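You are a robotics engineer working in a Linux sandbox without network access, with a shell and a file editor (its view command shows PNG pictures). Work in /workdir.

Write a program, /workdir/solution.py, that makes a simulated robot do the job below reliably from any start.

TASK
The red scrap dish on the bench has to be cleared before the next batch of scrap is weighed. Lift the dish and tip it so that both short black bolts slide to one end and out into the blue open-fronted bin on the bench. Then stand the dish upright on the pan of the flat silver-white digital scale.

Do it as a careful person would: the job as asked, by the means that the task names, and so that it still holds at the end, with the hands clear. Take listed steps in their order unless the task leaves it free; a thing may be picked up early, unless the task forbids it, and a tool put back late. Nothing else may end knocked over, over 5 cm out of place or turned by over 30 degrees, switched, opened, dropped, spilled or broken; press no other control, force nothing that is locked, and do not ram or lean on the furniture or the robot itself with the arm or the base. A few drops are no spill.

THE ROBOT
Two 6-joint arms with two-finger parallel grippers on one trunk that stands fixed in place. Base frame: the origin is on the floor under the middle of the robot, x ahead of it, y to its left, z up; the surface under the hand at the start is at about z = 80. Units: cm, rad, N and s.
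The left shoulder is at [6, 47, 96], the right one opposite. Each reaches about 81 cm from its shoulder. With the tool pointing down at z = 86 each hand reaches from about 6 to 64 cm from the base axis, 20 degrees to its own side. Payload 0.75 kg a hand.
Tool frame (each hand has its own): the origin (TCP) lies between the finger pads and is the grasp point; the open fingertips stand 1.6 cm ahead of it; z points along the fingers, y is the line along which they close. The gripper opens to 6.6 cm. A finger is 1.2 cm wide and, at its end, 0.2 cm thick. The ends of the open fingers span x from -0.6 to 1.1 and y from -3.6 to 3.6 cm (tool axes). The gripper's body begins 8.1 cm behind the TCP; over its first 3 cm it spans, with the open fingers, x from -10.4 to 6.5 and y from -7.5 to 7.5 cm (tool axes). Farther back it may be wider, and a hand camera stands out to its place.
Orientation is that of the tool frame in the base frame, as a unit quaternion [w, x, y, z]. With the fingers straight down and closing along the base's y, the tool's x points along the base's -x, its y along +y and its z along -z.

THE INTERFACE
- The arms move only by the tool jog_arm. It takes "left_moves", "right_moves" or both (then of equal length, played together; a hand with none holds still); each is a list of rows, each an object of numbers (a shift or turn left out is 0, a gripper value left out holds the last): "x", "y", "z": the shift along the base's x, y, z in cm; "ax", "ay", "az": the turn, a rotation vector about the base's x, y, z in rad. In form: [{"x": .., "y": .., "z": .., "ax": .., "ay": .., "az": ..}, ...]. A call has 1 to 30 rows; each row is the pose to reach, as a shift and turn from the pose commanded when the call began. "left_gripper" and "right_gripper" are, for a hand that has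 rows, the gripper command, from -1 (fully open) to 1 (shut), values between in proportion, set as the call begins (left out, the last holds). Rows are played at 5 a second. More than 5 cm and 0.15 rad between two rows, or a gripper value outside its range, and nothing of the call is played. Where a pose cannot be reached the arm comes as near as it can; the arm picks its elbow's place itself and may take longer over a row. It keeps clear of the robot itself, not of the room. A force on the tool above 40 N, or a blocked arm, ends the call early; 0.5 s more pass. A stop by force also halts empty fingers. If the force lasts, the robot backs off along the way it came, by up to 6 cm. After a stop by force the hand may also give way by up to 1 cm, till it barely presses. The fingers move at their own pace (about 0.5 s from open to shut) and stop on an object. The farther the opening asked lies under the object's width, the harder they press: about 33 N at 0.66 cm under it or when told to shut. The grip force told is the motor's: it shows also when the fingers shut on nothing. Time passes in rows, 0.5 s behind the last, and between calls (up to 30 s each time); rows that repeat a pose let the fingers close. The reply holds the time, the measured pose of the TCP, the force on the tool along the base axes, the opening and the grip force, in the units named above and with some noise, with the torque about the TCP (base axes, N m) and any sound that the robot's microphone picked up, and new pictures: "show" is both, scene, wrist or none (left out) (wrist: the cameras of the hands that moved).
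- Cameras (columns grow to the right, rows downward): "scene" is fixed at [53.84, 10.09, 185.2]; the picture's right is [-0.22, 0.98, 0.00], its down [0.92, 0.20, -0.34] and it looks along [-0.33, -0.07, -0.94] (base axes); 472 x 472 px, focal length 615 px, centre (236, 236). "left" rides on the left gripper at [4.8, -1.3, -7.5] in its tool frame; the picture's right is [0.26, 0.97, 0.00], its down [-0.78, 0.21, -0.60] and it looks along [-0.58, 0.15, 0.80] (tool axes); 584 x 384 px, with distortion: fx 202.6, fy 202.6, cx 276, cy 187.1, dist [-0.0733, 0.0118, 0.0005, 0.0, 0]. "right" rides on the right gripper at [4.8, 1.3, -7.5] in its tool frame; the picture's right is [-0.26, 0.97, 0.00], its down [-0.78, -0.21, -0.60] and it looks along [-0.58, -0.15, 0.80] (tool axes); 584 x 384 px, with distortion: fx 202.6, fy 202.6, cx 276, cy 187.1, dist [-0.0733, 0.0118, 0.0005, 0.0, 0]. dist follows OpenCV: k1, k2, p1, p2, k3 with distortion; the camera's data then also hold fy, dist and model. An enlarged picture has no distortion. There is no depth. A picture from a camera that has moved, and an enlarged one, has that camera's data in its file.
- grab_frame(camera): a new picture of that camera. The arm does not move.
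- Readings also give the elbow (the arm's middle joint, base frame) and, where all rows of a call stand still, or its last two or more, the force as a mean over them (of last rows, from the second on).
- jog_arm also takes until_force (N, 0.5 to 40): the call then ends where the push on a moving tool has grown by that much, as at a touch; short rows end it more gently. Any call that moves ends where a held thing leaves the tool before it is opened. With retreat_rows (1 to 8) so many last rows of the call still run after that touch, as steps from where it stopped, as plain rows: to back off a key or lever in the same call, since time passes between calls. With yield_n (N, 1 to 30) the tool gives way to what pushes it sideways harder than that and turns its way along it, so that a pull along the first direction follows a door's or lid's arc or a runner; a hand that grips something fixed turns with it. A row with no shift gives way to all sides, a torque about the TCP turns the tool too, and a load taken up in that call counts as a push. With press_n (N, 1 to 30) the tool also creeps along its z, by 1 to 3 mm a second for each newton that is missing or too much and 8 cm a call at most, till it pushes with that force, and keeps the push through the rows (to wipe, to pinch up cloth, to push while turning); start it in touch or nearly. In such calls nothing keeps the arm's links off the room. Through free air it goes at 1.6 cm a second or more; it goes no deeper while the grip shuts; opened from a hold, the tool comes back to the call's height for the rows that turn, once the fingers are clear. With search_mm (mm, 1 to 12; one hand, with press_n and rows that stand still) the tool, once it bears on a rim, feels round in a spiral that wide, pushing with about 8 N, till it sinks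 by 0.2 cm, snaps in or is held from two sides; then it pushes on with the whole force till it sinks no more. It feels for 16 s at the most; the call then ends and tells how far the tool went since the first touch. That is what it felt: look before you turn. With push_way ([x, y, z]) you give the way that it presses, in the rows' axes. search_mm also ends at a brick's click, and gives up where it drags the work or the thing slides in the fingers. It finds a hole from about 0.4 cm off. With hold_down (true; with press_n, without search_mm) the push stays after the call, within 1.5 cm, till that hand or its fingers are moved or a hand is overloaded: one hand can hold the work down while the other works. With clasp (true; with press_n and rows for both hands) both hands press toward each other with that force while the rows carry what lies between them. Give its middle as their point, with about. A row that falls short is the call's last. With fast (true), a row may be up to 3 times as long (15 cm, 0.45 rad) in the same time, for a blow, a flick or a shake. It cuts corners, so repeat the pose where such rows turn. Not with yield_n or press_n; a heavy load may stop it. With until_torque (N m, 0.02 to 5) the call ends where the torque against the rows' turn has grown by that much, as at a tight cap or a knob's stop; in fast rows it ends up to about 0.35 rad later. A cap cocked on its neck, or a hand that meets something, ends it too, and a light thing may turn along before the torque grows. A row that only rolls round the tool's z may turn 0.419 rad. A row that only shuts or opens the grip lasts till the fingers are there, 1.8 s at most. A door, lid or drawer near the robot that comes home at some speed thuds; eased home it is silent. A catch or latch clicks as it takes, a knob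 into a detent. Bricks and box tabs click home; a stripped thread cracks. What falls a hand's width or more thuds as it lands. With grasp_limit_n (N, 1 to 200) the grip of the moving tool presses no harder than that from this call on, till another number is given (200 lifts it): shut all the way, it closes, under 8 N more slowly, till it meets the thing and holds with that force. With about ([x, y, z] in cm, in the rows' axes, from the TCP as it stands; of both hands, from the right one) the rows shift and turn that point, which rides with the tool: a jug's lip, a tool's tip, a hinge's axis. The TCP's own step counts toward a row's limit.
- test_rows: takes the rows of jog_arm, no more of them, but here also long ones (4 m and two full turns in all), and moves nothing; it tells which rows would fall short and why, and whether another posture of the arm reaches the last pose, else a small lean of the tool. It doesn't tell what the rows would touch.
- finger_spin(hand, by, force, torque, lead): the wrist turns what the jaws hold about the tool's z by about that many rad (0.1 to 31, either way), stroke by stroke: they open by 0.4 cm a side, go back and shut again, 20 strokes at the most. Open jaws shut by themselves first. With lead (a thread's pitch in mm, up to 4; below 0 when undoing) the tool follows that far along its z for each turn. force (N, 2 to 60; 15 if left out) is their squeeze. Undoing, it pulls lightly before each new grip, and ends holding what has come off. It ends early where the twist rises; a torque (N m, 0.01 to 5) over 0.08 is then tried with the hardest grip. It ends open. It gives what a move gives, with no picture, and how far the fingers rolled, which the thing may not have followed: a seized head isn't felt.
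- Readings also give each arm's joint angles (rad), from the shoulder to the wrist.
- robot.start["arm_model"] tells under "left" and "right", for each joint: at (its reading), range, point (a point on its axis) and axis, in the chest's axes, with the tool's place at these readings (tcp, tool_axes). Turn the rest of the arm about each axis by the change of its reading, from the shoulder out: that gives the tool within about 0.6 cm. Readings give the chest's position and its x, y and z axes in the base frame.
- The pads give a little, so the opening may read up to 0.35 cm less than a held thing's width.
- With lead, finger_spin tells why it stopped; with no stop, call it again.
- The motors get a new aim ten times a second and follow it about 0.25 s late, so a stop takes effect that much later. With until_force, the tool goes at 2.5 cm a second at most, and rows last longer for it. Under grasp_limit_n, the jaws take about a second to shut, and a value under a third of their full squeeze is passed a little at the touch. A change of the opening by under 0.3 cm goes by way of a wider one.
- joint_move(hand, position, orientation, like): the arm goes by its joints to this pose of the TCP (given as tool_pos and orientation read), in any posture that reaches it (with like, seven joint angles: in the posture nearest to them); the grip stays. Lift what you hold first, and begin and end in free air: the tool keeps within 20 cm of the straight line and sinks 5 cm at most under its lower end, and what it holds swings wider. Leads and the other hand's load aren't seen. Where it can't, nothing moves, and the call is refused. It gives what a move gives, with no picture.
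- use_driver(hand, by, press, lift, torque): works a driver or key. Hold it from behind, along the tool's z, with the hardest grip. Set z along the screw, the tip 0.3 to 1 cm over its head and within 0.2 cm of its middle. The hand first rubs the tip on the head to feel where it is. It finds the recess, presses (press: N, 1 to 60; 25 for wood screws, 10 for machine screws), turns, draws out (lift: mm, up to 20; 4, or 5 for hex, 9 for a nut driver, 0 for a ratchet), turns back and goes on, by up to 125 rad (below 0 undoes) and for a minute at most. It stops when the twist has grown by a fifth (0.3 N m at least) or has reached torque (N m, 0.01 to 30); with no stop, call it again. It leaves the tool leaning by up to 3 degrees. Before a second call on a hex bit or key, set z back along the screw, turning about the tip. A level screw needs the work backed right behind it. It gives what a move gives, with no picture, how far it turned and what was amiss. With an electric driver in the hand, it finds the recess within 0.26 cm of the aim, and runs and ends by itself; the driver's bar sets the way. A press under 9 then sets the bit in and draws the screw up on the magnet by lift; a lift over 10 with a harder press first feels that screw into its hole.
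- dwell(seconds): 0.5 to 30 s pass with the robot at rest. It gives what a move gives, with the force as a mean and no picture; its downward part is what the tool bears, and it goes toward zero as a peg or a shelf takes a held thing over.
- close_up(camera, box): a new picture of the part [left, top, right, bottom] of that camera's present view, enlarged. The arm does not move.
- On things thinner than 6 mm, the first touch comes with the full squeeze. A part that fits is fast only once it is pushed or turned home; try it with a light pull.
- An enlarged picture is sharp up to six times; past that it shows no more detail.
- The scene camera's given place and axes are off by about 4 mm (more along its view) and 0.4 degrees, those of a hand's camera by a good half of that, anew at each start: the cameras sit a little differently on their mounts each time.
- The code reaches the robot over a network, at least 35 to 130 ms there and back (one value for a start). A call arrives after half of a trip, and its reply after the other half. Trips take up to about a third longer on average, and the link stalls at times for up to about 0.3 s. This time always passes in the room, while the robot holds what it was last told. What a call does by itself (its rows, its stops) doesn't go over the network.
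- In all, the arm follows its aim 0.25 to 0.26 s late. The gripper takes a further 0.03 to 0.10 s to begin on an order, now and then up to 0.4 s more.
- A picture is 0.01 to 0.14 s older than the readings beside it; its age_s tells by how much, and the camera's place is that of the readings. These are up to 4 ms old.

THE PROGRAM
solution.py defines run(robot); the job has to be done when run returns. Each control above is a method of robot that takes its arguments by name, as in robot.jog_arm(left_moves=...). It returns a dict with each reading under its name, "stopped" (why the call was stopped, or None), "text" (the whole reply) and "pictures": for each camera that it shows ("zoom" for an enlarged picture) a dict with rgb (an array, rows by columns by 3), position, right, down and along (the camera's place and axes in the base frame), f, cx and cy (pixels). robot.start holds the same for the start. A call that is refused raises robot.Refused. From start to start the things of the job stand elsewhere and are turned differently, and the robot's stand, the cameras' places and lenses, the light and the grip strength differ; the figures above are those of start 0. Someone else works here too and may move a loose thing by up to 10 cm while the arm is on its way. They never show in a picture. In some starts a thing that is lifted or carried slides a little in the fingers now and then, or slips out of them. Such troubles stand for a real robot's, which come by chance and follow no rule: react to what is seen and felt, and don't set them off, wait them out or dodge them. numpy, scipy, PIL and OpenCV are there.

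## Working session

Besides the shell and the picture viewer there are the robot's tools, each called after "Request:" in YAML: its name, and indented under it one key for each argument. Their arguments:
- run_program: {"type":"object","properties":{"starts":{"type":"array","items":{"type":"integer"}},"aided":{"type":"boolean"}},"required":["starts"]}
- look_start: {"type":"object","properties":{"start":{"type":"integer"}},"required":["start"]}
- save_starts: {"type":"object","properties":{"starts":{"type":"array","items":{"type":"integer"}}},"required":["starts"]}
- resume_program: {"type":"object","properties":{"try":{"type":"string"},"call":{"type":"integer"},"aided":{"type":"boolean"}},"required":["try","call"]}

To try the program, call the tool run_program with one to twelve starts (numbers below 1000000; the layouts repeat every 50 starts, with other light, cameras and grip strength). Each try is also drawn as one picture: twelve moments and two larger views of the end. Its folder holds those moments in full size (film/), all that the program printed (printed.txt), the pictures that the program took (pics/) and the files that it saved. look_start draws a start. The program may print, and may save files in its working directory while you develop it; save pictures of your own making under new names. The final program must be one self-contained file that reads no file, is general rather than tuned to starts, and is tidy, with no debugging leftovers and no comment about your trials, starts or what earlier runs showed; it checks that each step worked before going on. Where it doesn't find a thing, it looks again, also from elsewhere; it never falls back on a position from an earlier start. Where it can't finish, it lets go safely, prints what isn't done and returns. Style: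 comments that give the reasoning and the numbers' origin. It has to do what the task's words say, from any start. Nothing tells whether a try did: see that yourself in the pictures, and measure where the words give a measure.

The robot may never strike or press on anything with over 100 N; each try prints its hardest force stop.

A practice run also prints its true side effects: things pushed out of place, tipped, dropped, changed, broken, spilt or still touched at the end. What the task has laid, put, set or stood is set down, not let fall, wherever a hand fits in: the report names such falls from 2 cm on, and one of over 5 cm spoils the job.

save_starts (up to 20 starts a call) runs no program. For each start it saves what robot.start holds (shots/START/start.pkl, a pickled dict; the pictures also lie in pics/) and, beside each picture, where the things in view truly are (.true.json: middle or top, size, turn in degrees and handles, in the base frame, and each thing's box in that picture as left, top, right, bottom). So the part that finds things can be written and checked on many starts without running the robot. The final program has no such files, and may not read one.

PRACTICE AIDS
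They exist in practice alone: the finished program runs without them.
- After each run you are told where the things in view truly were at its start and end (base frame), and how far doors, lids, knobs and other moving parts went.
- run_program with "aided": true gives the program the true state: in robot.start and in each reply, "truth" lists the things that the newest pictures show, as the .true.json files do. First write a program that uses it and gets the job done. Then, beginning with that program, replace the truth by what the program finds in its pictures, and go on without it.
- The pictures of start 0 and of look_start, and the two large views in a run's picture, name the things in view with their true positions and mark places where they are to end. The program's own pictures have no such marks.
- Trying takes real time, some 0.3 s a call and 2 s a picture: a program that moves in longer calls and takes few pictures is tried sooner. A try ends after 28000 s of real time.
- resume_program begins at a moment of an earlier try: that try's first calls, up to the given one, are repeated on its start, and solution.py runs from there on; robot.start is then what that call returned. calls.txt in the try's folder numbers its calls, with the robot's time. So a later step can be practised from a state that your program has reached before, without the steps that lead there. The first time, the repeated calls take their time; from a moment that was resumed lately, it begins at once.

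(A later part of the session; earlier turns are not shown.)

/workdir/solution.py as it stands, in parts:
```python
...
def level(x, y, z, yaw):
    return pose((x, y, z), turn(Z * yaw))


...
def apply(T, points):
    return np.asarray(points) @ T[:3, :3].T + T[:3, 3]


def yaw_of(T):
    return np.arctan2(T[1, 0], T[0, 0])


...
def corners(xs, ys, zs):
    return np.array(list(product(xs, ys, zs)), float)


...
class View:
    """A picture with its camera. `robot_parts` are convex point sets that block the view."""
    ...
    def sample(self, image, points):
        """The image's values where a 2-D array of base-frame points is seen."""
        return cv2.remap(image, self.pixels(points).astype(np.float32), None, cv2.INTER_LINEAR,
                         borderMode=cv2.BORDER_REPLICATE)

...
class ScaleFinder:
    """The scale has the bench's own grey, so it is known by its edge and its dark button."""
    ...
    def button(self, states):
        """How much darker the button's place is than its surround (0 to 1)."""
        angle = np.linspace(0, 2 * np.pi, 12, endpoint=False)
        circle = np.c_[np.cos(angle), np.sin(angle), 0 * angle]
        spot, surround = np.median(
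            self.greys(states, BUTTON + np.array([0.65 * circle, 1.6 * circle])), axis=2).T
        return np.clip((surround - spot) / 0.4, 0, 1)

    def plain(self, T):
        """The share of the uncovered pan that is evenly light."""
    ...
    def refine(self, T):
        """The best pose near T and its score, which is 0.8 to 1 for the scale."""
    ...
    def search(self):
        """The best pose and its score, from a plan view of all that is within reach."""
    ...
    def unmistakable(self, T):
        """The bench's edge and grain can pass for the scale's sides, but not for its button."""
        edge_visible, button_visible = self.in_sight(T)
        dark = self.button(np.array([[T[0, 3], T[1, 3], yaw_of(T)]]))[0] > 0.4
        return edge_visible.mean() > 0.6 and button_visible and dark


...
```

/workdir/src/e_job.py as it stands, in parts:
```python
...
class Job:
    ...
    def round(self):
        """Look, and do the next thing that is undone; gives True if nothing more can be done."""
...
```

Request:
run_program:
  starts: [20,21,22,23,24,25,26,27,28,29,30,31]

```text
start 20: the program ran to its end; ended at 114 s after 93 calls; force stops 0; side effects: none; picture: runs/022_start20/film.png
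truly, at the start (base frame, cm): scrap dish middle [35.0, 0.0, 81.5], turned -90.0 degrees; reject bin middle [34.8, 29.0, 83.7], turned 66.0 degrees; short reject bolt middle [35.0, 1.5, 81.6], turned -90.0 degrees; short reject bolt middle [35.0, -1.5, 81.6], turned -90.0 degrees; digital scale pan top [37.8, -22.0, 81.8], turned -90.0 degrees; digital scale middle [36.0, -22.0, 80.9], turned -90.0 degrees; digital scale tare button middle [27.4, -27.5, 81.9], slid to -0.0 (shut 0.0, open 0.2); flange bolt middle [54.5, 11.0, 82.6], turned -67.0 degrees; flange bolt middle [54.5, 15.5, 82.6], turned -90.0 degrees; flange bolt middle [54.5, 6.5, 82.6], turned -44.0 degrees; left nest clamp middle [60.5, -11.9, 88.2], turned to 0.0 degrees (shut 0.0, open 100.0); alignment pin middle [54.5, -5.0, 82.7], turned -70.0 degrees; alignment pin middle [54.5, -1.5, 82.7], turned -90.0 degrees; flange bolt middle [58.0, 11.0, 82.6], turned 2.0 degrees; flange bolt middle [58.0, 15.5, 82.6], turned -21.0 degrees; flange bolt middle [58.0, 6.5, 82.6], turned 25.0 degrees
truly, at the end (base frame, cm): scrap dish middle [37.6, -21.8, 83.3], turned -89.0 degrees; reject bin middle [34.8, 29.1, 83.7], turned 66.0 degrees; short reject bolt middle [38.6, 24.8, 81.2], turned -7.0 degrees; short reject bolt middle [35.0, 29.3, 81.2], turned -96.0 degrees; digital scale pan top [37.8, -22.0, 81.8], turned -90.0 degrees; digital scale tare button middle [27.4, -27.5, 81.9], slid to -0.0 (shut 0.0, open 0.2); digital scale middle [36.0, -22.0, 80.9], turned -90.0 degrees
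truly, parts that move: digital scale tare button slides from 0 (shut) to 2 (open) mm: -0 at the start, -0 to -0 on the way, -0 at the end; left nest clamp turns from 0 (shut) to 100 (open) degrees: 0 at the start, 0 to 0 on the way, 0 at the end; test bolt turns from 0 (shut) to 790 (open) degrees: 0 at the start, 0 to 0 on the way, 0 at the end; direction switch slides from 0 (shut) to 12 (open) mm: 0 at the start, 0 to 0 on the way, 0 at the end; right bench drawer slides from 0 (shut) to 330 (open) mm: 0 at the start, 0 to 0 on the way, 0 at the end
Done: both bolts are in the bin and the dish stands on the scale.

start 21: the program ran to its end; ended at 138 s after 112 calls; force stops 0; side effects: none; picture: runs/022_start21/film.png
truly, at the start (base frame, cm): scrap dish middle [35.0, 0.0, 81.5], turned -90.0 degrees; reject bin middle [39.5, 24.0, 83.7], turned 98.0 degrees; short reject bolt middle [35.0, 1.5, 81.6], turned -90.0 degrees; short reject bolt middle [35.0, -1.5, 81.6], turned -90.0 degrees; digital scale pan top [37.8, -22.0, 81.8], turned -90.0 degrees; digital scale middle [36.0, -22.0, 80.9], turned -90.0 degrees; digital scale tare button middle [27.4, -27.5, 81.9], slid to -0.0 (shut 0.0, open 0.2); left nest clamp middle [60.5, -11.9, 88.2], turned to 0.0 degrees (shut 0.0, open 100.0); flange bolt middle [54.5, 11.0, 82.6], turned -67.0 degrees; alignment pin middle [54.5, -5.0, 82.7], turned -70.0 degrees; flange bolt middle [54.5, 15.5, 82.6], turned -90.0 degrees; flange bolt middle [54.5, 6.5, 82.6], turned -44.0 degrees; alignment pin middle [54.5, -1.5, 82.7], turned -90.0 degrees; flange bolt middle [58.0, 11.0, 82.6], turned 2.0 degrees; flange bolt middle [58.0, 15.5, 82.6], turned -21.0 degrees; flange bolt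 middle [58.0, 6.5, 82.6], turned 25.0 degrees
truly, at the end (base frame, cm): scrap dish middle [37.3, -22.4, 83.3], turned -92.0 degrees; reject bin middle [39.5, 24.0, 83.7], turned 98.0 degrees; short reject bolt middle [40.0, 26.3, 81.2], turned 19.0 degrees; short reject bolt middle [44.0, 24.8, 81.2], turned -76.0 degrees; digital scale pan top [37.8, -22.0, 81.8], turned -90.0 degrees; digital scale tare button middle [27.4, -27.5, 81.9], slid to -0.0 (shut 0.0, open 0.2); digital scale middle [36.0, -22.0, 80.9], turned -90.0 degrees
truly, parts that move: digital scale tare button slides from 0 (shut) to 2 (open) mm: -0 at the start, -0 to -0 on the way, -0 at the end; left nest clamp turns from 0 (shut) to 100 (open) degrees: 0 at the start, 0 to 0 on the way, 0 at the end; test bolt turns from 0 (shut) to 790 (open) degrees: 0 at the start, 0 to 0 on the way, 0 at the end
Done: both bolts are in the bin and the dish stands on the scale.

start 22: the program ran to its end; ended at 164 s after 134 calls; force stops 0; side effects: none; picture: runs/022_start22/film.png
truly, at the start (base frame, cm): scrap dish middle [40.0, -5.0, 81.5], turned -90.0 degrees; reject bin middle [40.5, 17.6, 83.7], turned 139.0 degrees; short reject bolt middle [40.0, -3.5, 81.6], turned -90.0 degrees; short reject bolt middle [40.0, -6.5, 81.6], turned -90.0 degrees; digital scale pan top [42.8, -27.0, 81.8], turned -90.0 degrees; digital scale tare button middle [32.4, -32.5, 81.9], slid to -0.0 (shut 0.0, open 0.2); digital scale middle [41.0, -27.0, 80.9], turned -90.0 degrees; flange bolt middle [59.5, 6.0, 82.6], turned -67.0 degrees; left nest clamp middle [65.5, -16.9, 88.2], turned to 0.0 degrees (shut 0.0, open 100.0); flange bolt middle [59.5, 10.5,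 82.6], turned -90.0 degrees; flange bolt middle [59.5, 1.5, 82.6], turned -44.0 degrees; alignment pin middle [59.5, -10.0, 82.7], turned -70.0 degrees; alignment pin middle [59.5, -6.5, 82.7], turned -90.0 degrees
truly, at the end (base frame, cm): scrap dish middle [43.0, -27.0, 83.3], turned -66.0 degrees; reject bin middle [40.4, 17.6, 83.7], turned 139.0 degrees; short reject bolt middle [38.0, 17.9, 81.7], turned 52.0 degrees; short reject bolt middle [34.2, 16.2, 81.2], turned 38.0 degrees; digital scale pan top [42.8, -27.0, 81.8], turned -90.0 degrees; digital scale tare button middle [32.4, -32.5, 81.9], slid to -0.0 (shut 0.0, open 0.2); digital scale middle [41.0, -27.0, 80.9], turned -90.0 degrees
truly, parts that move: digital scale tare button slides from 0 (shut) to 2 (open) mm: -0 at the start, -0 to -0 on the way, -0 at the end; left nest clamp turns from 0 (shut) to 100 (open) degrees: 0 at the start, 0 to 0 on the way, 0 at the end; test bolt turns from 0 (shut) to 790 (open) degrees: 0 at the start, 0 to 0 on the way, 0 at the end
Done: both bolts are in the bin and the dish stands on the scale.

start 23: the program ran to its end; ended at 124 s after 104 calls; force stops 0; side effects: none; picture: runs/022_start23/film.png
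truly, at the start (base frame, cm): scrap dish middle [35.0, -5.0, 81.5], turned -90.0 degrees; reject bin middle [29.3, 19.5, 83.7], turned -91.0 degrees; short reject bolt middle [35.0, -3.5, 81.6], turned -90.0 degrees; short reject bolt middle [35.0, -6.5, 81.6], turned -90.0 degrees; digital scale pan top [37.8, -27.0, 81.8], turned -90.0 degrees; digital scale middle [36.0, -27.0, 80.9], turned -90.0 degrees; digital scale tare button middle [27.4, -32.5, 81.9], slid to -0.0 (shut 0.0, open 0.2); flange bolt middle [54.5, 6.0, 82.6], turned -67.0 degrees; flange bolt middle [54.5, 10.5, 82.6], turned -90.0 degrees; flange bolt middle [54.5, 1.5, 82.6], turned -44.0 degrees; flange bolt middle [58.0, 6.0, 82.6], turned 2.0 degrees; flange bolt middle [58.0, 10.5, 82.6], turned -21.0 degrees; flange bolt middle [58.0, 1.5, 82.6], turned 25.0 degrees; alignment pin middle [54.5, -10.0, 82.7], turned -70.0 degrees; alignment pin middle [54.5, -6.5, 82.7], turned -90.0 degrees; left nest clamp middle [60.5, -16.9, 88.2], turned to 0.0 degrees (shut 0.0, open 100.0)
truly, at the end (base frame, cm): scrap dish middle [37.9, -27.0, 83.3], turned -91.0 degrees; reject bin middle [29.3, 19.5, 83.7], turned -91.0 degrees; short reject bolt middle [30.1, 23.5, 81.2], turned -122.0 degrees; short reject bolt middle [32.4, 23.6, 81.4], turned 178.0 degrees; digital scale pan top [37.8, -27.0, 81.8], turned -90.0 degrees; digital scale tare button middle [27.4, -32.5, 81.9], slid to -0.0 (shut 0.0, open 0.2); digital scale middle [36.0, -27.0, 80.9], turned -90.0 degrees
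truly, parts that move: digital scale tare button slides from 0 (shut) to 2 (open) mm: -0 at the start, -0 to -0 on the way, -0 at the end; left nest clamp turns from 0 (shut) to 100 (open) degrees: 0 at the start, 0 to 0 on the way, 0 at the end; test bolt turns from 0 (shut) to 790 (open) degrees: 0 at the start, 0 to 0 on the way, 0 at the end; right bench drawer slides from 0 (shut) to 330 (open) mm: 0 at the start, 0 to 0 on the way, 0 at the end
Setback: the dish is not where it was.
Done: both bolts are in the bin and the dish stands on the scale.

start 24: the program ran to its end; ended at 289 s after 217 calls; force stops 0; side effects: none; picture: runs/022_start24/film.png
truly, at the start (base frame, cm): scrap dish middle [35.0, -5.0, 81.5], turned -90.0 degrees; reject bin middle [36.1, 12.7, 83.7], turned -178.0 degrees; short reject bolt middle [35.0, -3.5, 81.6], turned -90.0 degrees; short reject bolt middle [35.0, -6.5, 81.6], turned -90.0 degrees; digital scale pan top [37.8, -27.0, 81.8], turned -90.0 degrees; digital scale middle [36.0, -27.0, 80.9], turned -90.0 degrees; digital scale tare button middle [27.4, -32.5, 81.9], slid to -0.0 (shut 0.0, open 0.2); left nest clamp middle [60.5, -16.9, 88.2], turned to 0.0 degrees (shut 0.0, open 100.0); flange bolt middle [54.5, 6.0, 82.6], turned -67.0 degrees; flange bolt middle [54.5, 10.5, 82.6], turned -90.0 degrees; flange bolt middle [54.5, 1.5, 82.6], turned -44.0 degrees; alignment pin middle [54.5, -10.0, 82.7], turned -70.0 degrees; alignment pin middle [54.5, -6.5, 82.7], turned -90.0 degrees; flange bolt middle [58.0, 6.0, 82.6], turned 2.0 degrees; flange bolt middle [58.0, 10.5, 82.6], turned -21.0 degrees; flange bolt middle [58.0, 1.5, 82.6], turned 25.0 degrees
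truly, at the end (base frame, cm): scrap dish middle [38.0, -26.9, 83.3], turned -53.0 degrees; reject bin middle [36.1, 12.7, 83.7], turned -178.0 degrees; short reject bolt middle [33.6, 11.4, 81.4], turned -80.0 degrees; short reject bolt middle [35.6, 7.7, 81.2], turned 60.0 degrees; digital scale pan top [37.8, -27.0, 81.8], turned -90.0 degrees; digital scale tare button middle [27.4, -32.5, 81.9], slid to -0.0 (shut 0.0, open 0.2); digital scale middle [36.0, -27.0, 80.9], turned -90.0 degrees
truly, parts that move: digital scale tare button slides from 0 (shut) to 2 (open) mm: -0 at the start, -0 to -0 on the way, -0 at the end; left nest clamp turns from 0 (shut) to 100 (open) degrees: 0 at the start, 0 to 0 on the way, 0 at the end; test bolt turns from 0 (shut) to 790 (open) degrees: 0 at the start, 0 to 0 on the way, 0 at the end; direction switch slides from 0 (shut) to 12 (open) mm: 0 at the start, 0 to 0 on the way, 0 at the end
Setback: the dish is not in the fingers.
Setback: the dish has slid too far to be tipped.
Setback: the fingers are not astride the wall.
Done: both bolts are in the bin and the dish stands on the scale.

start 25: the program ran to its end; ended at 109 s after 94 calls; force stops 0; side effects: none; picture: runs/022_start25/film.png
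truly, at the start (base frame, cm): scrap dish middle [35.0, 5.0, 81.5], turned -90.0 degrees; reject bin middle [30.6, 31.5, 83.7], turned -140.0 degrees; short reject bolt middle [35.0, 6.5, 81.6], turned -90.0 degrees; short reject bolt middle [35.0, 3.5, 81.6], turned -90.0 degrees; digital scale pan top [37.8, -17.0, 81.8], turned -90.0 degrees; direction switch middle [61.4, 44.0, 107.5], slid to 0.0 (shut 0.0, open 1.2); right nest clamp middle [60.5, -55.1, 88.2], turned to 0.0 degrees (shut 0.0, open 100.0); battery pack middle [62.0, 47.0, 111.9], turned -90.0 degrees; digital scale tare button middle [27.4, -22.5, 81.9], slid to -0.0 (shut 0.0, open 0.2); flange bolt middle [54.5, 20.5, 82.6], turned -90.0 degrees; flange bolt middle [54.5, 16.0, 82.6], turned -67.0 degrees; flange bolt middle [54.5, 11.5, 82.6], turned -44.0 degrees; flange bolt middle [58.0, 20.5, 82.6], turned -21.0 degrees; flange bolt middle [58.0, 16.0, 82.6], turned 2.0 degrees
truly, at the end (base frame, cm): scrap dish middle [37.7, -17.0, 83.3], turned -94.0 degrees; reject bin middle [30.6, 31.5, 83.7], turned -140.0 degrees; short reject bolt middle [28.9, 37.4, 81.4], turned 116.0 degrees; short reject bolt middle [24.7, 32.8, 81.2], turned 171.0 degrees; digital scale pan top [37.8, -17.0, 81.8], turned -90.0 degrees; digital scale tare button middle [27.4, -22.5, 81.9], slid to -0.0 (shut 0.0, open 0.2); digital scale middle [36.0, -17.0, 80.9], turned -90.0 degrees
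truly, parts that move: direction switch slides from 0 (shut) to 12 (open) mm: 0 at the start, 0 to 0 on the way, 0 at the end; right nest clamp turns from 0 (shut) to 100 (open) degrees: 0 at the start, 0 to 0 on the way, 0 at the end; digital scale tare button slides from 0 (shut) to 2 (open) mm: -0 at the start, -0 to -0 on the way, -0 at the end; left nest clamp turns from 0 (shut) to 100 (open) degrees: 0 at the start, 0 to 0 on the way, 0 at the end; test bolt turns from 0 (shut) to 790 (open) degrees: 0 at the start, 0 to 0 on the way, 0 at the end; right bench drawer slides from 0 (shut) to 330 (open) mm: 0 at the start, 0 to 0 on the way, 0 at the end
Done: both bolts are in the bin and the dish stands on the scale.

start 26: the program ran to its end; ended at 124 s after 104 calls; force stops 0; side effects: none; picture: runs/022_start26/film.png
truly, at the start (base frame, cm): scrap dish middle [35.0, 0.0, 81.5], turned -90.0 degrees; reject bin middle [39.6, 29.3, 83.7], turned -96.0 degrees; short reject bolt middle [35.0, 1.5, 81.6], turned -90.0 degrees; short reject bolt middle [35.0, -1.5, 81.6], turned -90.0 degrees; digital scale pan top [37.8, -22.0, 81.8], turned -90.0 degrees; digital scale middle [36.0, -22.0, 80.9], turned -90.0 degrees; digital scale tare button middle [27.4, -27.5, 81.9], slid to -0.0 (shut 0.0, open 0.2); flange bolt middle [54.5, 11.0, 82.6], turned -67.0 degrees; flange bolt middle [54.5, 15.5, 82.6], turned -90.0 degrees; flange bolt middle [54.5, 6.5, 82.6], turned -44.0 degrees; left nest clamp middle [60.5, -11.9, 88.2], turned to 0.0 degrees (shut 0.0, open 100.0); alignment pin middle [54.5, -5.0, 82.7], turned -70.0 degrees; alignment pin middle [54.5, -1.5, 82.7], turned -90.0 degrees; flange bolt middle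 [58.0, 11.0, 82.6], turned 2.0 degrees; flange bolt middle [58.0, 15.5, 82.6], turned -21.0 degrees; flange bolt middle [58.0, 6.5, 82.6], turned 25.0 degrees
truly, at the end (base frame, cm): scrap dish middle [37.6, -21.8, 83.3], turned -92.0 degrees; reject bin middle [39.6, 29.4, 83.7], turned -96.0 degrees; short reject bolt middle [42.5, 24.8, 81.7], turned 103.0 degrees; short reject bolt middle [41.9, 30.7, 81.4], turned 6.0 degrees; digital scale pan top [37.8, -22.0, 81.8], turned -90.0 degrees; digital scale tare button middle [27.4, -27.5, 81.9], slid to -0.0 (shut 0.0, open 0.2); digital scale middle [36.0, -22.0, 80.9], turned -90.0 degrees
truly, parts that move: digital scale tare button slides from 0 (shut) to 2 (open) mm: -0 at the start, -0 to -0 on the way, -0 at the end; left nest clamp turns from 0 (shut) to 100 (open) degrees: 0 at the start, 0 to 0 on the way, 0 at the end; test bolt turns from 0 (shut) to 790 (open) degrees: 0 at the start, 0 to 0 on the way, 0 at the end; pallet switch turns from 0 (shut) to 90 (open) degrees: 0 at the start, 0 to 0 on the way, 0 at the end
Done: both bolts are in the bin and the dish stands on the scale.

start 27: the program ran to its end; ended at 114 s after 100 calls; force stops 0; side effects: none; picture: runs/022_start27/film.png
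truly, at the start (base frame, cm): scrap dish middle [35.0, 5.0, 81.5], turned -90.0 degrees; reject bin middle [32.5, 36.0, 83.7], turned 62.0 degrees; short reject bolt middle [35.0, 6.5, 81.6], turned -90.0 degrees; short reject bolt middle [35.0, 3.5, 81.6], turned -90.0 degrees; digital scale pan top [37.8, -17.0, 81.8], turned -90.0 degrees; digital scale middle [36.0, -17.0, 80.9], turned -90.0 degrees; digital scale tare button middle [27.4, -22.5, 81.9], slid to -0.0 (shut 0.0, open 0.2); flange bolt middle [54.5, 20.5, 82.6], turned -90.0 degrees; flange bolt middle [54.5, 16.0, 82.6], turned -67.0 degrees; flange bolt middle [54.5, 11.5, 82.6], turned -44.0 degrees; left nest clamp middle [60.5, -6.9, 88.2], turned to 0.0 degrees (shut 0.0, open 100.0); direction switch middle [61.4, 44.0, 107.5], slid to 0.0 (shut 0.0, open 1.2); alignment pin middle [54.5, 0.0, 82.7], turned -70.0 degrees; flange bolt middle [58.0, 20.5, 82.6], turned -21.0 degrees; flange bolt middle [58.0, 16.0, 82.6], turned 2.0 degrees; alignment pin middle [54.5, 3.5, 82.7], turned -90.0 degrees
truly, at the end (base frame, cm): scrap dish middle [38.1, -16.8, 83.3], turned -92.0 degrees; reject bin middle [32.5, 36.1, 83.7], turned 62.0 degrees; short reject bolt middle [28.9, 33.3, 81.2], turned 81.0 degrees; short reject bolt middle [33.1, 37.4, 81.4], turned -167.0 degrees; digital scale pan top [37.8, -17.0, 81.8], turned -90.0 degrees; digital scale tare button middle [27.4, -22.5, 81.9], slid to -0.0 (shut 0.0, open 0.2); digital scale middle [36.0, -17.0, 80.9], turned -90.0 degrees
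truly, parts that move: digital scale tare button slides from 0 (shut) to 2 (open) mm: -0 at the start, -0 to -0 on the way, -0 at the end; left nest clamp turns from 0 (shut) to 100 (open) degrees: 0 at the start, 0 to 0 on the way, 0 at the end; direction switch slides from 0 (shut) to 12 (open) mm: 0 at the start, 0 to 0 on the way, 0 at the end; test bolt turns from 0 (shut) to 790 (open) degrees: 0 at the start, 0 to 0 on the way, 0 at the end; left bench drawer slides from 0 (shut) to 330 (open) mm: 0 at the start, 0 to 0 on the way, 0 at the end; right bench drawer slides from 0 (shut) to 330 (open) mm: 0 at the start, 0 to 0 on the way, 0 at the end
Done: both bolts are in the bin and the dish stands on the scale.

start 28: the program ran to its end; ended at 124 s after 102 calls; force stops 0; side effects: none; picture: runs/022_start28/film.png
truly, at the start (base frame, cm): scrap dish middle [35.0, 0.0, 81.5], turned -90.0 degrees; reject bin middle [38.9, 27.0, 83.7], turned -163.0 degrees; short reject bolt middle [35.0, 1.5, 81.6], turned -90.0 degrees; short reject bolt middle [35.0, -1.5, 81.6], turned -90.0 degrees; digital scale pan top [37.8, -22.0, 81.8], turned -90.0 degrees; digital scale tare button middle [27.4, -27.5, 81.9], slid to -0.0 (shut 0.0, open 0.2); digital scale middle [36.0, -22.0, 80.9], turned -90.0 degrees; direction switch middle [61.4, 39.0, 107.5], slid to 0.0 (shut 0.0, open 1.2); battery pack middle [62.0, 42.0, 111.9], turned -90.0 degrees; flange bolt middle [54.5, 15.5, 82.6], turned -90.0 degrees; flange bolt middle [54.5, 11.0, 82.6], turned -67.0 degrees; left nest clamp middle [60.5, -11.9, 88.2], turned to 0.0 degrees (shut 0.0, open 100.0); flange bolt middle [54.5, 6.5, 82.6], turned -44.0 degrees; cordless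 nutrunner middle [62.0, 42.0, 95.3], turned -90.0 degrees; alignment pin middle [54.5, -5.0, 82.7], turned -70.0 degrees; flange bolt middle [58.0, 15.5, 82.6], turned -21.0 degrees
truly, at the end (base frame, cm): scrap dish middle [37.9, -21.4, 83.3], turned -92.0 degrees; reject bin middle [38.9, 27.0, 83.7], turned -163.0 degrees; short reject bolt middle [42.5, 25.7, 81.7], turned 163.0 degrees; short reject bolt middle [38.9, 20.2, 81.2], turned -164.0 degrees; digital scale pan top [37.8, -22.0, 81.8], turned -90.0 degrees; digital scale tare button middle [27.4, -27.5, 81.9], slid to -0.0 (shut 0.0, open 0.2); digital scale middle [36.0, -22.0, 80.9], turned -90.0 degrees
truly, parts that move: digital scale tare button slides from 0 (shut) to 2 (open) mm: -0 at the start, -0 to -0 on the way, -0 at the end; direction switch slides from 0 (shut) to 12 (open) mm: 0 at the start, 0 to 0 on the way, 0 at the end; left nest clamp turns from 0 (shut) to 100 (open) degrees: 0 at the start, 0 to 0 on the way, 0 at the end; test bolt turns from 0 (shut) to 790 (open) degrees: 0 at the start, 0 to 0 on the way, 0 at the end; scanner trigger slides from 0 (shut) to 4 (open) mm: -0 at the start, -0 to -0 on the way, -0 at the end; right bench drawer slides from 0 (shut) to 330 (open) mm: 0 at the start, 0 to 0 on the way, 0 at the end
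Setback: the dish has been moved.
Done: both bolts are in the bin and the dish stands on the scale.

start 29: the program ran to its end; ended at 116 s after 95 calls; force stops 0; side effects: none; picture: runs/022_start29/film.png
truly, at the start (base frame, cm): scrap dish middle [40.0, 5.0, 81.5], turned -90.0 degrees; reject bin middle [39.4, 34.1, 83.7], turned -176.0 degrees; short reject bolt middle [40.0, 6.5, 81.6], turned -90.0 degrees; short reject bolt middle [40.0, 3.5, 81.6], turned -90.0 degrees; digital scale pan top [42.8, -17.0, 81.8], turned -90.0 degrees; digital scale tare button middle [32.4, -22.5, 81.9], slid to -0.0 (shut 0.0, open 0.2); flange bolt middle [59.5, 20.5, 82.6], turned -90.0 degrees; flange bolt middle [59.5, 16.0, 82.6], turned -67.0 degrees; flange bolt middle [59.5, 11.5, 82.6], turned -44.0 degrees; direction switch middle [66.4, 44.0, 107.5], slid to 0.0 (shut 0.0, open 1.2)
truly, at the end (base frame, cm): scrap dish middle [42.7, -16.5, 83.3], turned -89.0 degrees; reject bin middle [39.3, 34.1, 83.7], turned -176.0 degrees; short reject bolt middle [35.8, 32.5, 81.2], turned 69.0 degrees; short reject bolt middle [39.8, 38.4, 81.2], turned 3.0 degrees; digital scale pan top [42.8, -17.0, 81.8], turned -90.0 degrees; digital scale tare button middle [32.4, -22.5, 81.9], slid to -0.0 (shut 0.0, open 0.2); digital scale middle [41.0, -17.0, 80.9], turned -90.0 degrees
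truly, parts that move: digital scale tare button slides from 0 (shut) to 2 (open) mm: -0 at the start, -0 to -0 on the way, -0 at the end; direction switch slides from 0 (shut) to 12 (open) mm: 0 at the start, 0 to 0 on the way, 0 at the end; test bolt turns from 0 (shut) to 790 (open) degrees: 0 at the start, 0 to 0 on the way, 0 at the end; left bench drawer slides from 0 (shut) to 330 (open) mm: 0 at the start, 0 to 0 on the way, 0 at the end; left nest clamp turns from 0 (shut) to 100 (open) degrees: 0 at the start, 0 to 0 on the way, 0 at the end; right bench drawer slides from 0 (shut) to 330 (open) mm: 0 at the start, 0 to 0 on the way, 0 at the end
Done: both bolts are in the bin and the dish stands on the scale.

start 30: the program ran to its end; ended at 560 s after 298 calls; force stops 0; side effects: none; picture: runs/022_start30/film.png
truly, at the start (base frame, cm): scrap dish middle [35.0, 0.0, 81.5], turned -90.0 degrees; reject bin middle [35.9, 24.7, 83.7], turned 29.0 degrees; short reject bolt middle [35.0, 1.5, 81.6], turned -90.0 degrees; short reject bolt middle [35.0, -1.5, 81.6], turned -90.0 degrees; digital scale pan top [37.8, -22.0, 81.8], turned -90.0 degrees; digital scale tare button middle [27.4, -27.5, 81.9], slid to -0.0 (shut 0.0, open 0.2); digital scale middle [36.0, -22.0, 80.9], turned -90.0 degrees; flange bolt middle [54.5, 11.0, 82.6], turned -67.0 degrees; flange bolt middle [54.5, 6.5, 82.6], turned -44.0 degrees; flange bolt middle [54.5, 15.5, 82.6], turned -90.0 degrees; left nest clamp middle [60.5, -11.9, 88.2], turned to 0.0 degrees (shut 0.0, open 100.0); alignment pin middle [54.5, -5.0, 82.7], turned -70.0 degrees; alignment pin middle [54.5, -1.5, 82.7], turned -90.0 degrees; flange bolt middle [58.0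, 11.0, 82.6], turned 2.0 degrees; flange bolt middle [58.0, 6.5, 82.6], turned 25.0 degrees; flange bolt middle [58.0, 15.5, 82.6], turned -21.0 degrees
truly, at the end (base frame, cm): scrap dish middle [40.0, -22.7, 83.3], turned -91.0 degrees; reject bin middle [35.9, 24.7, 83.7], turned 29.0 degrees; short reject bolt middle [40.8, 24.7, 81.2], turned 165.0 degrees; short reject bolt middle [34.8, 22.6, 81.2], turned 60.0 degrees; digital scale pan top [37.8, -22.0, 81.8], turned -90.0 degrees; digital scale tare button middle [27.4, -27.5, 81.9], slid to -0.0 (shut 0.0, open 0.2); digital scale middle [36.0, -22.0, 80.9], turned -90.0 degrees
truly, parts that move: digital scale tare button slides from 0 (shut) to 2 (open) mm: -0 at the start, -0 to -0 on the way, -0 at the end; left nest clamp turns from 0 (shut) to 100 (open) degrees: 0 at the start, 0 to 0 on the way, 0 at the end; test bolt turns from 0 (shut) to 790 (open) degrees: 0 at the start, 0 to 0 on the way, 0 at the end; right bench drawer slides from 0 (shut) to 330 (open) mm: 0 at the start, 0 to 0 on the way, 0 at the end; right nest clamp turns from 0 (shut) to 100 (open) degrees: 0 at the start, 0 to 0 on the way, 0 at the end; scanner trigger slides from 0 (shut) to 4 (open) mm: -0 at the start, -0 to -0 on the way, -0 at the end
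Setback: the dish is not in the fingers.
Setback: the dish has slid too far to be tipped.
Setback: the bin or the scale has been moved.
Done: both bolts are in the bin and the dish stands on the scale.

start 31: the program ran to its end; ended at 117 s after 97 calls; force stops 0; side effects: none; picture: runs/022_start31/film.png
truly, at the start (base frame, cm): scrap dish middle [35.0, 0.0, 81.5], turned -90.0 degrees; reject bin middle [40.1, 31.1, 83.7], turned -17.0 degrees; short reject bolt middle [35.0, 1.5, 81.6], turned -90.0 degrees; short reject bolt middle [35.0, -1.5, 81.6], turned -90.0 degrees; digital scale pan top [37.8, -22.0, 81.8], turned -90.0 degrees; digital scale middle [36.0, -22.0, 80.9], turned -90.0 degrees; digital scale tare button middle [27.4, -27.5, 81.9], slid to -0.0 (shut 0.0, open 0.2); direction switch middle [61.4, 39.0, 107.5], slid to 0.0 (shut 0.0, open 1.2); flange bolt middle [54.5, 15.5, 82.6], turned -90.0 degrees; flange bolt middle [54.5, 11.0, 82.6], turned -67.0 degrees; battery pack middle [62.0, 42.0, 111.9], turned -90.0 degrees; flange bolt middle [54.5, 6.5, 82.6], turned -44.0 degrees; flange bolt middle [58.0, 15.5, 82.6], turned -21.0 degrees; left nest clamp middle [60.5, -11.9, 88.2], turned to 0.0 degrees (shut 0.0, open 100.0); flange bolt middle [58.0, 11.0, 82.6], turned 2.0 degrees; test bolt middle [60.0, 27.5, 85.6], turned to 0.0 degrees (shut 0.0, open 790.0)
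truly, at the end (base frame, cm): scrap dish middle [38.1, -21.3, 83.3], turned -89.0 degrees; reject bin middle [40.1, 31.1, 83.7], turned -17.0 degrees; short reject bolt middle [38.3, 28.5, 81.2], turned 73.0 degrees; short reject bolt middle [43.1, 25.1, 81.2], turned -168.0 degrees; digital scale pan top [37.8, -22.0, 81.8], turned -90.0 degrees; digital scale tare button middle [27.4, -27.5, 81.9], slid to -0.0 (shut 0.0, open 0.2); digital scale middle [36.0, -22.0, 80.9], turned -90.0 degrees
truly, parts that move: digital scale tare button slides from 0 (shut) to 2 (open) mm: -0 at the start, -0 to -0 on the way, -0 at the end; direction switch slides from 0 (shut) to 12 (open) mm: 0 at the start, 0 to 0 on the way, 0 at the end; left nest clamp turns from 0 (shut) to 100 (open) degrees: 0 at the start, 0 to 0 on the way, 0 at the end; test bolt turns from 0 (shut) to 790 (open) degrees: 0 at the start, 0 to 0 on the way, 0 at the end; scanner trigger slides from 0 (shut) to 4 (open) mm: -0 at the start, -0 to -0 on the way, -0 at the end; right bench drawer slides from 0 (shut) to 330 (open) mm: 0 at the start, 0 to 0 on the way, 0 at the end
Done: both bolts are in the bin and the dish stands on the scale.
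```

```bash
cd /workdir && cat > dev/chk.py <<'EOF'
import numpy as np,sys
# start: bin x y yaw, bolt1, bolt2, dish xyz, pan xy
for l in sys.stdin:
    v=list(map(float,l.split())); s,bx,by,yw=v[:4]; a=np.radians(yw); R=np.array([[np.cos(a),np.sin(a)],[-np.sin(a),np.cos(a)]])
    b=[R@(np.array(v[i:i+2])-(bx,by)) for i in (4,6)]
    print(int(s),[np.round(x,1).tolist() for x in b],'inside' if all(abs(x[0])<5.3 and abs(x[1])<7.9 for x in b) else 'OUTSIDE','dish off pan middle %.1f'%np.hypot(v[8]-v[10],v[9]-v[11]))
EOF
python3 dev/chk.py <<'EOF'
20 34.8 29.1 66 38.6 24.8 35.0 29.3 37.6 -21.8 37.8 -22
21 39.5 24.0 98 40 26.3 44 24.8 37.3 -22.4 37.8 -22
22 40.4 17.6 139 38 17.9 34.2 16.2 43 -27 42.8 -27
23 29.3 19.5 -91 30.1 23.5 32.4 23.6 37.9 -27 37.8 -27
24 36.1 12.7 -178 33.6 11.4 35.6 7.7 38 -26.9 37.8 -27
25 30.6 31.5 -140 28.9 37.4 24.7 32.8 37.7 -17 37.8 -17
26 39.6 29.4 -96 42.5 24.8 41.9 30.7 37.6 -21.8 37.8 -22
27 32.5 36.1 62 28.9 33.3 33.1 37.4 38.1 -16.8 37.8 -17
28 38.9 27 -163 42.5 25.7 38.9 20.2 37.9 -21.4 37.8 -22
29 39.3 34.1 -176 35.8 32.5 39.8 38.4 42.7 -16.5 42.8 -17
30 35.9 24.7 29 40.8 24.7 34.8 22.6 40 -22.7 37.8 -22
31 40.1 31.1 -17 38.3 28.5 43.1 25.1 38.1 -21.3 37.8 -22
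EOF
python3 - <<'EOF'
L=[l.split() for l in open('/workdir/runs/022_start30/calls.txt')]
print(L[0],L[1])
out=[];p=0
for l in L:
    try: t=float(l[1])
    except: continue
    if t-p>5: out.append(f"{l[0]}:{l[3]}@{t:.0f}(+{t-p:.0f})")
    p=t
print(' '.join(out))
EOF
ls runs/022_start30/pics | grep png | tr '\n' ' '
```

```text
20 [[-2.4, -5.2], [0.3, -0.1]] inside dish off pan middle 0.3
21 [[2.2, -0.8], [0.2, -4.6]] inside dish off pan middle 0.6
22 [[2.0, 1.3], [3.8, 5.1]] inside dish off pan middle 0.2
23 [[-4.0, 0.7], [-4.2, 3.0]] inside dish off pan middle 0.1
24 [[2.5, 1.2], [0.7, 5.0]] inside dish off pan middle 0.2
25 [[-2.5, -5.6], [3.7, -4.8]] inside dish off pan middle 0.1
26 [[4.3, 3.4], [-1.5, 2.2]] inside dish off pan middle 0.3
27 [[-4.2, 1.9], [1.4, 0.1]] inside dish off pan middle 0.4
28 [[-3.1, 2.3], [2.0, 6.5]] inside dish off pan middle 0.6
29 [[3.6, 1.4], [-0.8, -4.3]] inside dish off pan middle 0.5
30 [[4.3, -2.4], [-2.0, -1.3]] inside dish off pan middle 2.3
31 [[-1.0, -3.0], [4.6, -4.9]] inside dish off pan middle 0.8
['1', '1.8', 's', 'jog_arm'] ['2', '3.6', 's', 'jog_arm']
5:jog_arm@11(+8) 7:jog_arm@21(+9) 10:jog_arm@30(+7) 13:jog_arm@40(+8) 16:jog_arm@53(+10) 17:jog_arm@59(+6) 24:jog_arm@68(+6) 35:jog_arm@88(+8) 37:jog_arm@98(+10) 40:jog_arm@110(+10) 43:jog_arm@123(+10) 47:jog_arm@139(+11) 58:jog_arm@149(+6) 90:jog_arm@189(+6) 92:jog_arm@196(+7) 95:jog_arm@206(+8) 98:jog_arm@219(+10) 102:jog_arm@229(+6) 111:jog_arm@239(+6) 149:jog_arm@291(+6) 151:jog_arm@300(+9) 154:jog_arm@311(+9) 157:jog_arm@323(+10) 161:jog_arm@334(+6) 170:jog_arm@343(+6) 189:jog_arm@370(+6) 191:jog_arm@376(+5) 216:jog_arm@408(+7) 218:jog_arm@415(+7) 221:jog_arm@423(+6) 224:jog_arm@435(+9) 241:jog_arm@457(+6) 243:jog_arm@464(+7) 246:jog_arm@473(+6) 249:jog_arm@483(+7) 290:jog_arm@535(+7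) 292:jog_arm@544(+9) 295:jog_arm@555(+9)
000_left.png 000_right.png 000_scene.png 003_scene.png 004_zoom.png 007_left.png 011_left.png 015_right.png 019_right.png 024_left.png 026_left.png 028_left.png 029_scene.png 033_left.png 036_left.png 042_scene.png 043_zoom.png 046_left.png 050_left.png 054_right.png 058_right.png 062_left.png 064_left.png 066_left.png 068_left.png 070_left.png 071_scene.png 075_left.png 079_left.png 081_left.png 082_scene.png 083_zoom.png 085_scene.png 105_scene.png 106_zoom.png 108_left.png 112_left.png 116_right.png 120_right.png 123_left.png 125_left.png 127_left.png 130_left.png 131_scene.png 134_left.png 137_left.png 138_scene.png 140_left.png 141_scene.png 142_zoom.png 144_left.png 147_left.png 148_scene.png 149_zoom.png 151_scene.png 169_scene.png 170_zoom.png 172_left.png 176_left.png 179_right.png 183_right.png 186_left.png 188_left.png 190_left.png 192_left.png 193_scene.png 195_left.png 198_left.png 199_scene.png 201_left.png 202_scene.png 203_zoom.png 205_left.png 206_scene.png 207_zoom.png 209_scene.png 210_zoom.png 214_left.png 216_left.png 217_scene.png 219_left.png 220_scene.png 221_zoom.png 223_scene.png 238_scene.png 239_zoom.png 241_left.png 244_left.png 248_right.png 251_right.png 253_scene.png 254_zoom.png 256_right.png 258_right.png 260_right.png 261_scene.png 264_scene.png 265_zoom.png 267_left.png 270_left.png 274_right.png 277_right.png 280_right.png 282_right.png 284_right.png 285_scene.png 287_right.png 290_right.png 292_right.png 293_scene.png 294_zoom.png 296_scene.png 314_scene.png 315_zoom.png 317_left.png 320_left.png 324_right.png 
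```

View /workdir/runs/022_start30/film.png

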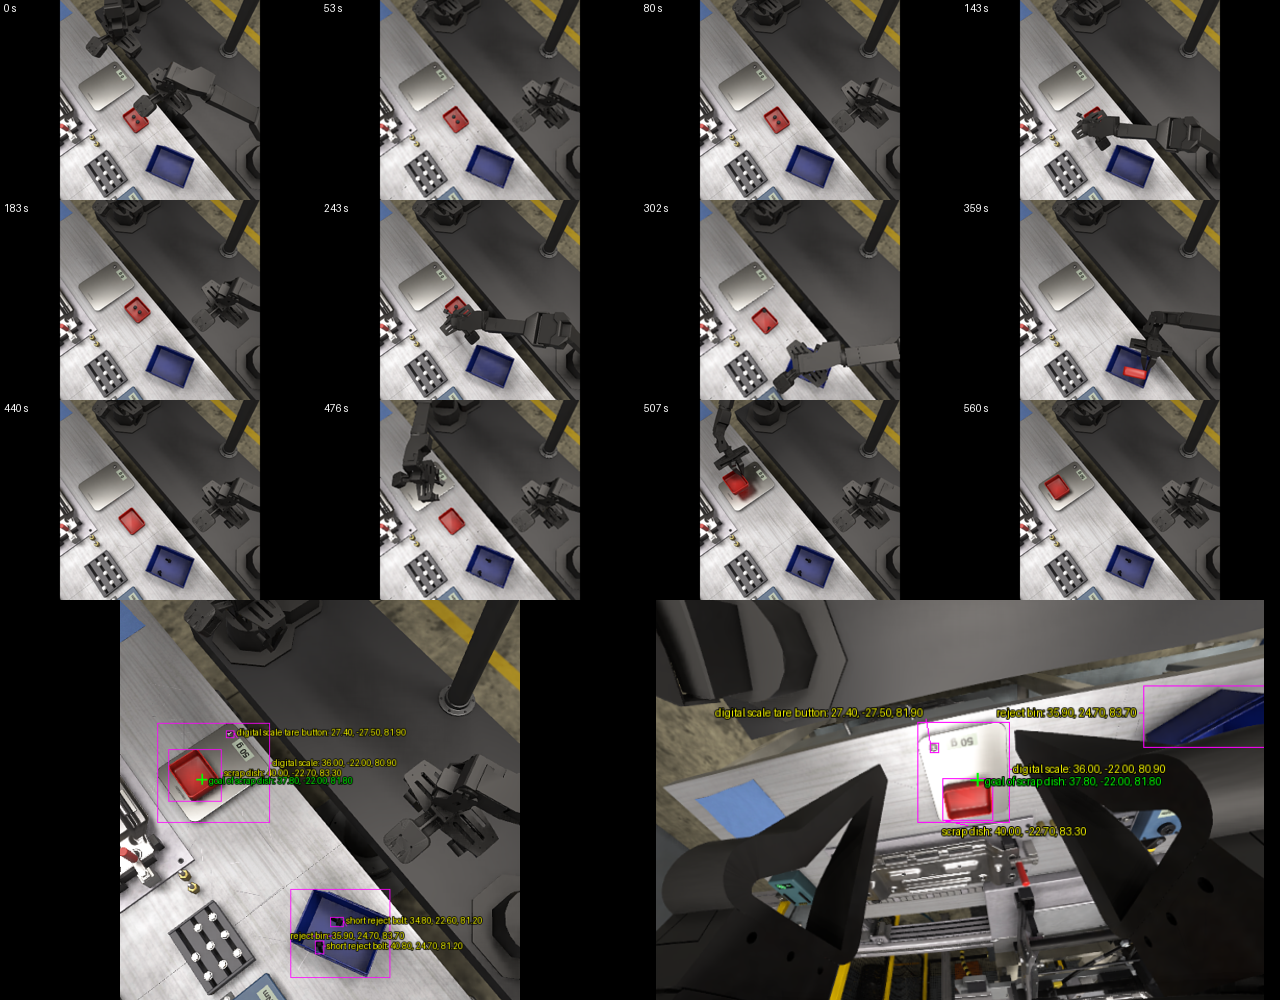

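```bash
cd /workdir && ls shots | wc -l; ls shots | tr '\n' ' '; ls dev; cat > dev/t30.py <<'EOF'
import sys,json,numpy as np
sys.path.insert(0,'/workdir')
from PIL import Image
import solution as S
def load(f):
    d=json.load(open(f[:-4]+'.json')); d['rgb']=np.array(Image.open(f).convert('RGB')); return d
if __name__=='__main__':
    d=load('runs/022_start30/pics/003_scene.png'); print({k:v for k,v in d.items() if k!='rgb'})
    v=S.View('scene',d,[S.corners((0,1),(0,1),(0,1))]); v.cover=[]
    F=S.ScaleFinder(v); T=S.level(36,-22,80,-np.pi/2)
    T2,sc=F.refine(T); print(T2[:3,3],np.degrees(S.yaw_of(T2)),sc,'plain',F.plain(T2),'unm',F.unmistakable(T2),F.button(np.array([[T2[0,3],T2[1,3],S.yaw_of(T2)]])))
    pts=S.apply(T2,S.corners(np.linspace(-7,7,8),np.linspace(-4,9,8),(1.8,)))
    print((np.exp(v.sample(F.grey,pts[None])[0])-10).reshape(8,8).round())
    print(F.search())
    Image.fromarray(d['rgb'][90:290,20:220]).resize((800,800),Image.BICUBIC).save('dev/m.png')
EOF
python3 dev/t30.py
```

```text
20
0 1 10 11 12 13 14 15 16 17 18 19 2 3 4 5 6 7 8 9 chk.py
dishviews.pkl
exp1.py
exp2.py
exp3.py
fr.py
geo.py
hook.py
kin.py
lg.sh
lib0.py
lib1.py
lip.py
m.png
mc.py
mc.txt
mc2.py
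mont.py
o0.txt
o1.txt
prof
scenes.pkl
scenes.py
slides.py
src_v1
t1.py
t10.py
t11.py
t12.py
t13.py
t14.py
t15.py
t16.py
t17.py
t18.py
t19.py
t2.py
t20.py
t21.py
t22.py
t23.py
t24.py
t25.py
t26.py
t27.py
t28.py
t29.py
t3.py
t4.py
t5.py
t6.py
t7.py
t8.py
t9.py
tab.py
util.py
{'position': [45.3, 31.34, 185.6], 'right': [-0.7814, 0.624, 0.0], 'down': [0.58, 0.7263, -0.3689], 'along': [-0.2302, -0.2883, -0.9295], 'f': 575.8, 'cx': 236.0, 'cy': 236.0, 'age_s': 0.034}
[ 34.28 -22.66  80.  ] -89.59074443204942 0.68132114 plain 0.8125 unm True [0.8238697]
[[165. 175. 186. 195. 207. 218. 231. 240.]
 [151. 159. 169. 178. 186. 196. 207. 220.]
 [138. 145. 154. 161. 169. 174. 184. 193.]
 [124. 131. 137. 144. 151. 156. 163. 157.]
 [113. 118. 124. 129. 134. 139. 144. 138.]
 [102. 106. 110. 115. 118. 123. 128. 132.]
 [ 93.  96.  99. 103. 107. 110. 113. 117.]
 [ 85.  87.  92.  94.  96.  99. 102. 105.]]
(array([[ 6.64554293e-03,  9.99977918e-01,  0.00000000e+00,
         3.42600000e+01],
       [-9.99977918e-01,  6.64554293e-03,  0.00000000e+00,
        -2.26400000e+01],
       [ 0.00000000e+00,  0.00000000e+00,  1.00000000e+00,
         8.00000000e+01],
       [ 0.00000000e+00,  0.00000000e+00,  0.00000000e+00,
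         1.00000000e+00]]), np.float32(0.6850276))
```

View /workdir/dev/m.png

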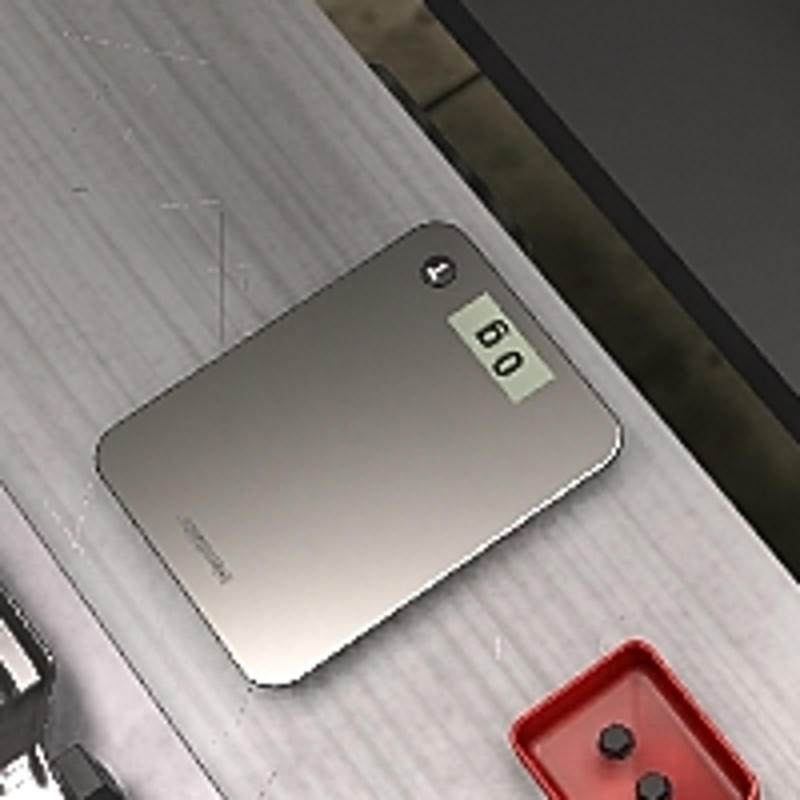

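Request:
save_starts:
  starts: [80,130,180,230,201,202,203,204,205,206,207,208,209,210,211,212,213,214,215,216]

```text
shots/80: start.pkl, pics/000_scene.true.json, pics/000_right.true.json, pics/000_left.true.json
shots/130: start.pkl, pics/000_scene.true.json, pics/000_right.true.json, pics/000_left.true.json
shots/180: start.pkl, pics/000_scene.true.json, pics/000_right.true.json, pics/000_left.true.json
shots/230: start.pkl, pics/000_scene.true.json, pics/000_right.true.json, pics/000_left.true.json
shots/201: start.pkl, pics/000_scene.true.json, pics/000_right.true.json, pics/000_left.true.json
shots/202: start.pkl, pics/000_scene.true.json, pics/000_right.true.json, pics/000_left.true.json
shots/203: start.pkl, pics/000_scene.true.json, pics/000_right.true.json, pics/000_left.true.json
shots/204: start.pkl, pics/000_scene.true.json, pics/000_right.true.json, pics/000_left.true.json
shots/205: start.pkl, pics/000_scene.true.json, pics/000_right.true.json, pics/000_left.true.json
shots/206: start.pkl, pics/000_scene.true.json, pics/000_right.true.json, pics/000_left.true.json
shots/207: start.pkl, pics/000_scene.true.json, pics/000_right.true.json, pics/000_left.true.json
shots/208: start.pkl, pics/000_scene.true.json, pics/000_right.true.json, pics/000_left.true.json
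shots/209: start.pkl, pics/000_scene.true.json, pics/000_right.true.json, pics/000_left.true.json
shots/210: start.pkl, pics/000_scene.true.json, pics/000_right.true.json, pics/000_left.true.json
shots/211: start.pkl, pics/000_scene.true.json, pics/000_right.true.json, pics/000_left.true.json
shots/212: start.pkl, pics/000_scene.true.json, pics/000_right.true.json, pics/000_left.true.json
shots/213: start.pkl, pics/000_scene.true.json, pics/000_right.true.json, pics/000_left.true.json
shots/214: start.pkl, pics/000_scene.true.json, pics/000_right.true.json, pics/000_left.true.json
shots/215: start.pkl, pics/000_scene.true.json, pics/000_right.true.json, pics/000_left.true.json
shots/216: start.pkl, pics/000_scene.true.json, pics/000_right.true.json, pics/000_left.true.json
```

Request:
save_starts:
  starts: [217,218,219,220,221,222,223,224,225,226,227,228,229,231,250,251,252,253,254,255]

```text
shots/217: start.pkl, pics/000_scene.true.json, pics/000_right.true.json, pics/000_left.true.json
shots/218: start.pkl, pics/000_scene.true.json, pics/000_right.true.json, pics/000_left.true.json
shots/219: start.pkl, pics/000_scene.true.json, pics/000_right.true.json, pics/000_left.true.json
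shots/220: start.pkl, pics/000_scene.true.json, pics/000_right.true.json, pics/000_left.true.json
shots/221: start.pkl, pics/000_scene.true.json, pics/000_right.true.json, pics/000_left.true.json
shots/222: start.pkl, pics/000_scene.true.json, pics/000_right.true.json, pics/000_left.true.json
shots/223: start.pkl, pics/000_scene.true.json, pics/000_right.true.json, pics/000_left.true.json
shots/224: start.pkl, pics/000_scene.true.json, pics/000_right.true.json, pics/000_left.true.json
shots/225: start.pkl, pics/000_scene.true.json, pics/000_right.true.json, pics/000_left.true.json
shots/226: start.pkl, pics/000_scene.true.json, pics/000_right.true.json, pics/000_left.true.json
shots/227: start.pkl, pics/000_scene.true.json, pics/000_right.true.json, pics/000_left.true.json
shots/228: start.pkl, pics/000_scene.true.json, pics/000_right.true.json, pics/000_left.true.json
shots/229: start.pkl, pics/000_scene.true.json, pics/000_right.true.json, pics/000_left.true.json
shots/231: start.pkl, pics/000_scene.true.json, pics/000_right.true.json, pics/000_left.true.json
shots/250: start.pkl, pics/000_scene.true.json, pics/000_right.true.json, pics/000_left.true.json
shots/251: start.pkl, pics/000_scene.true.json, pics/000_right.true.json, pics/000_left.true.json
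shots/252: start.pkl, pics/000_scene.true.json, pics/000_right.true.json, pics/000_left.true.json
shots/253: start.pkl, pics/000_scene.true.json, pics/000_right.true.json, pics/000_left.true.json
shots/254: start.pkl, pics/000_scene.true.json, pics/000_right.true.json, pics/000_left.true.json
shots/255: start.pkl, pics/000_scene.true.json, pics/000_right.true.json, pics/000_left.true.json
```

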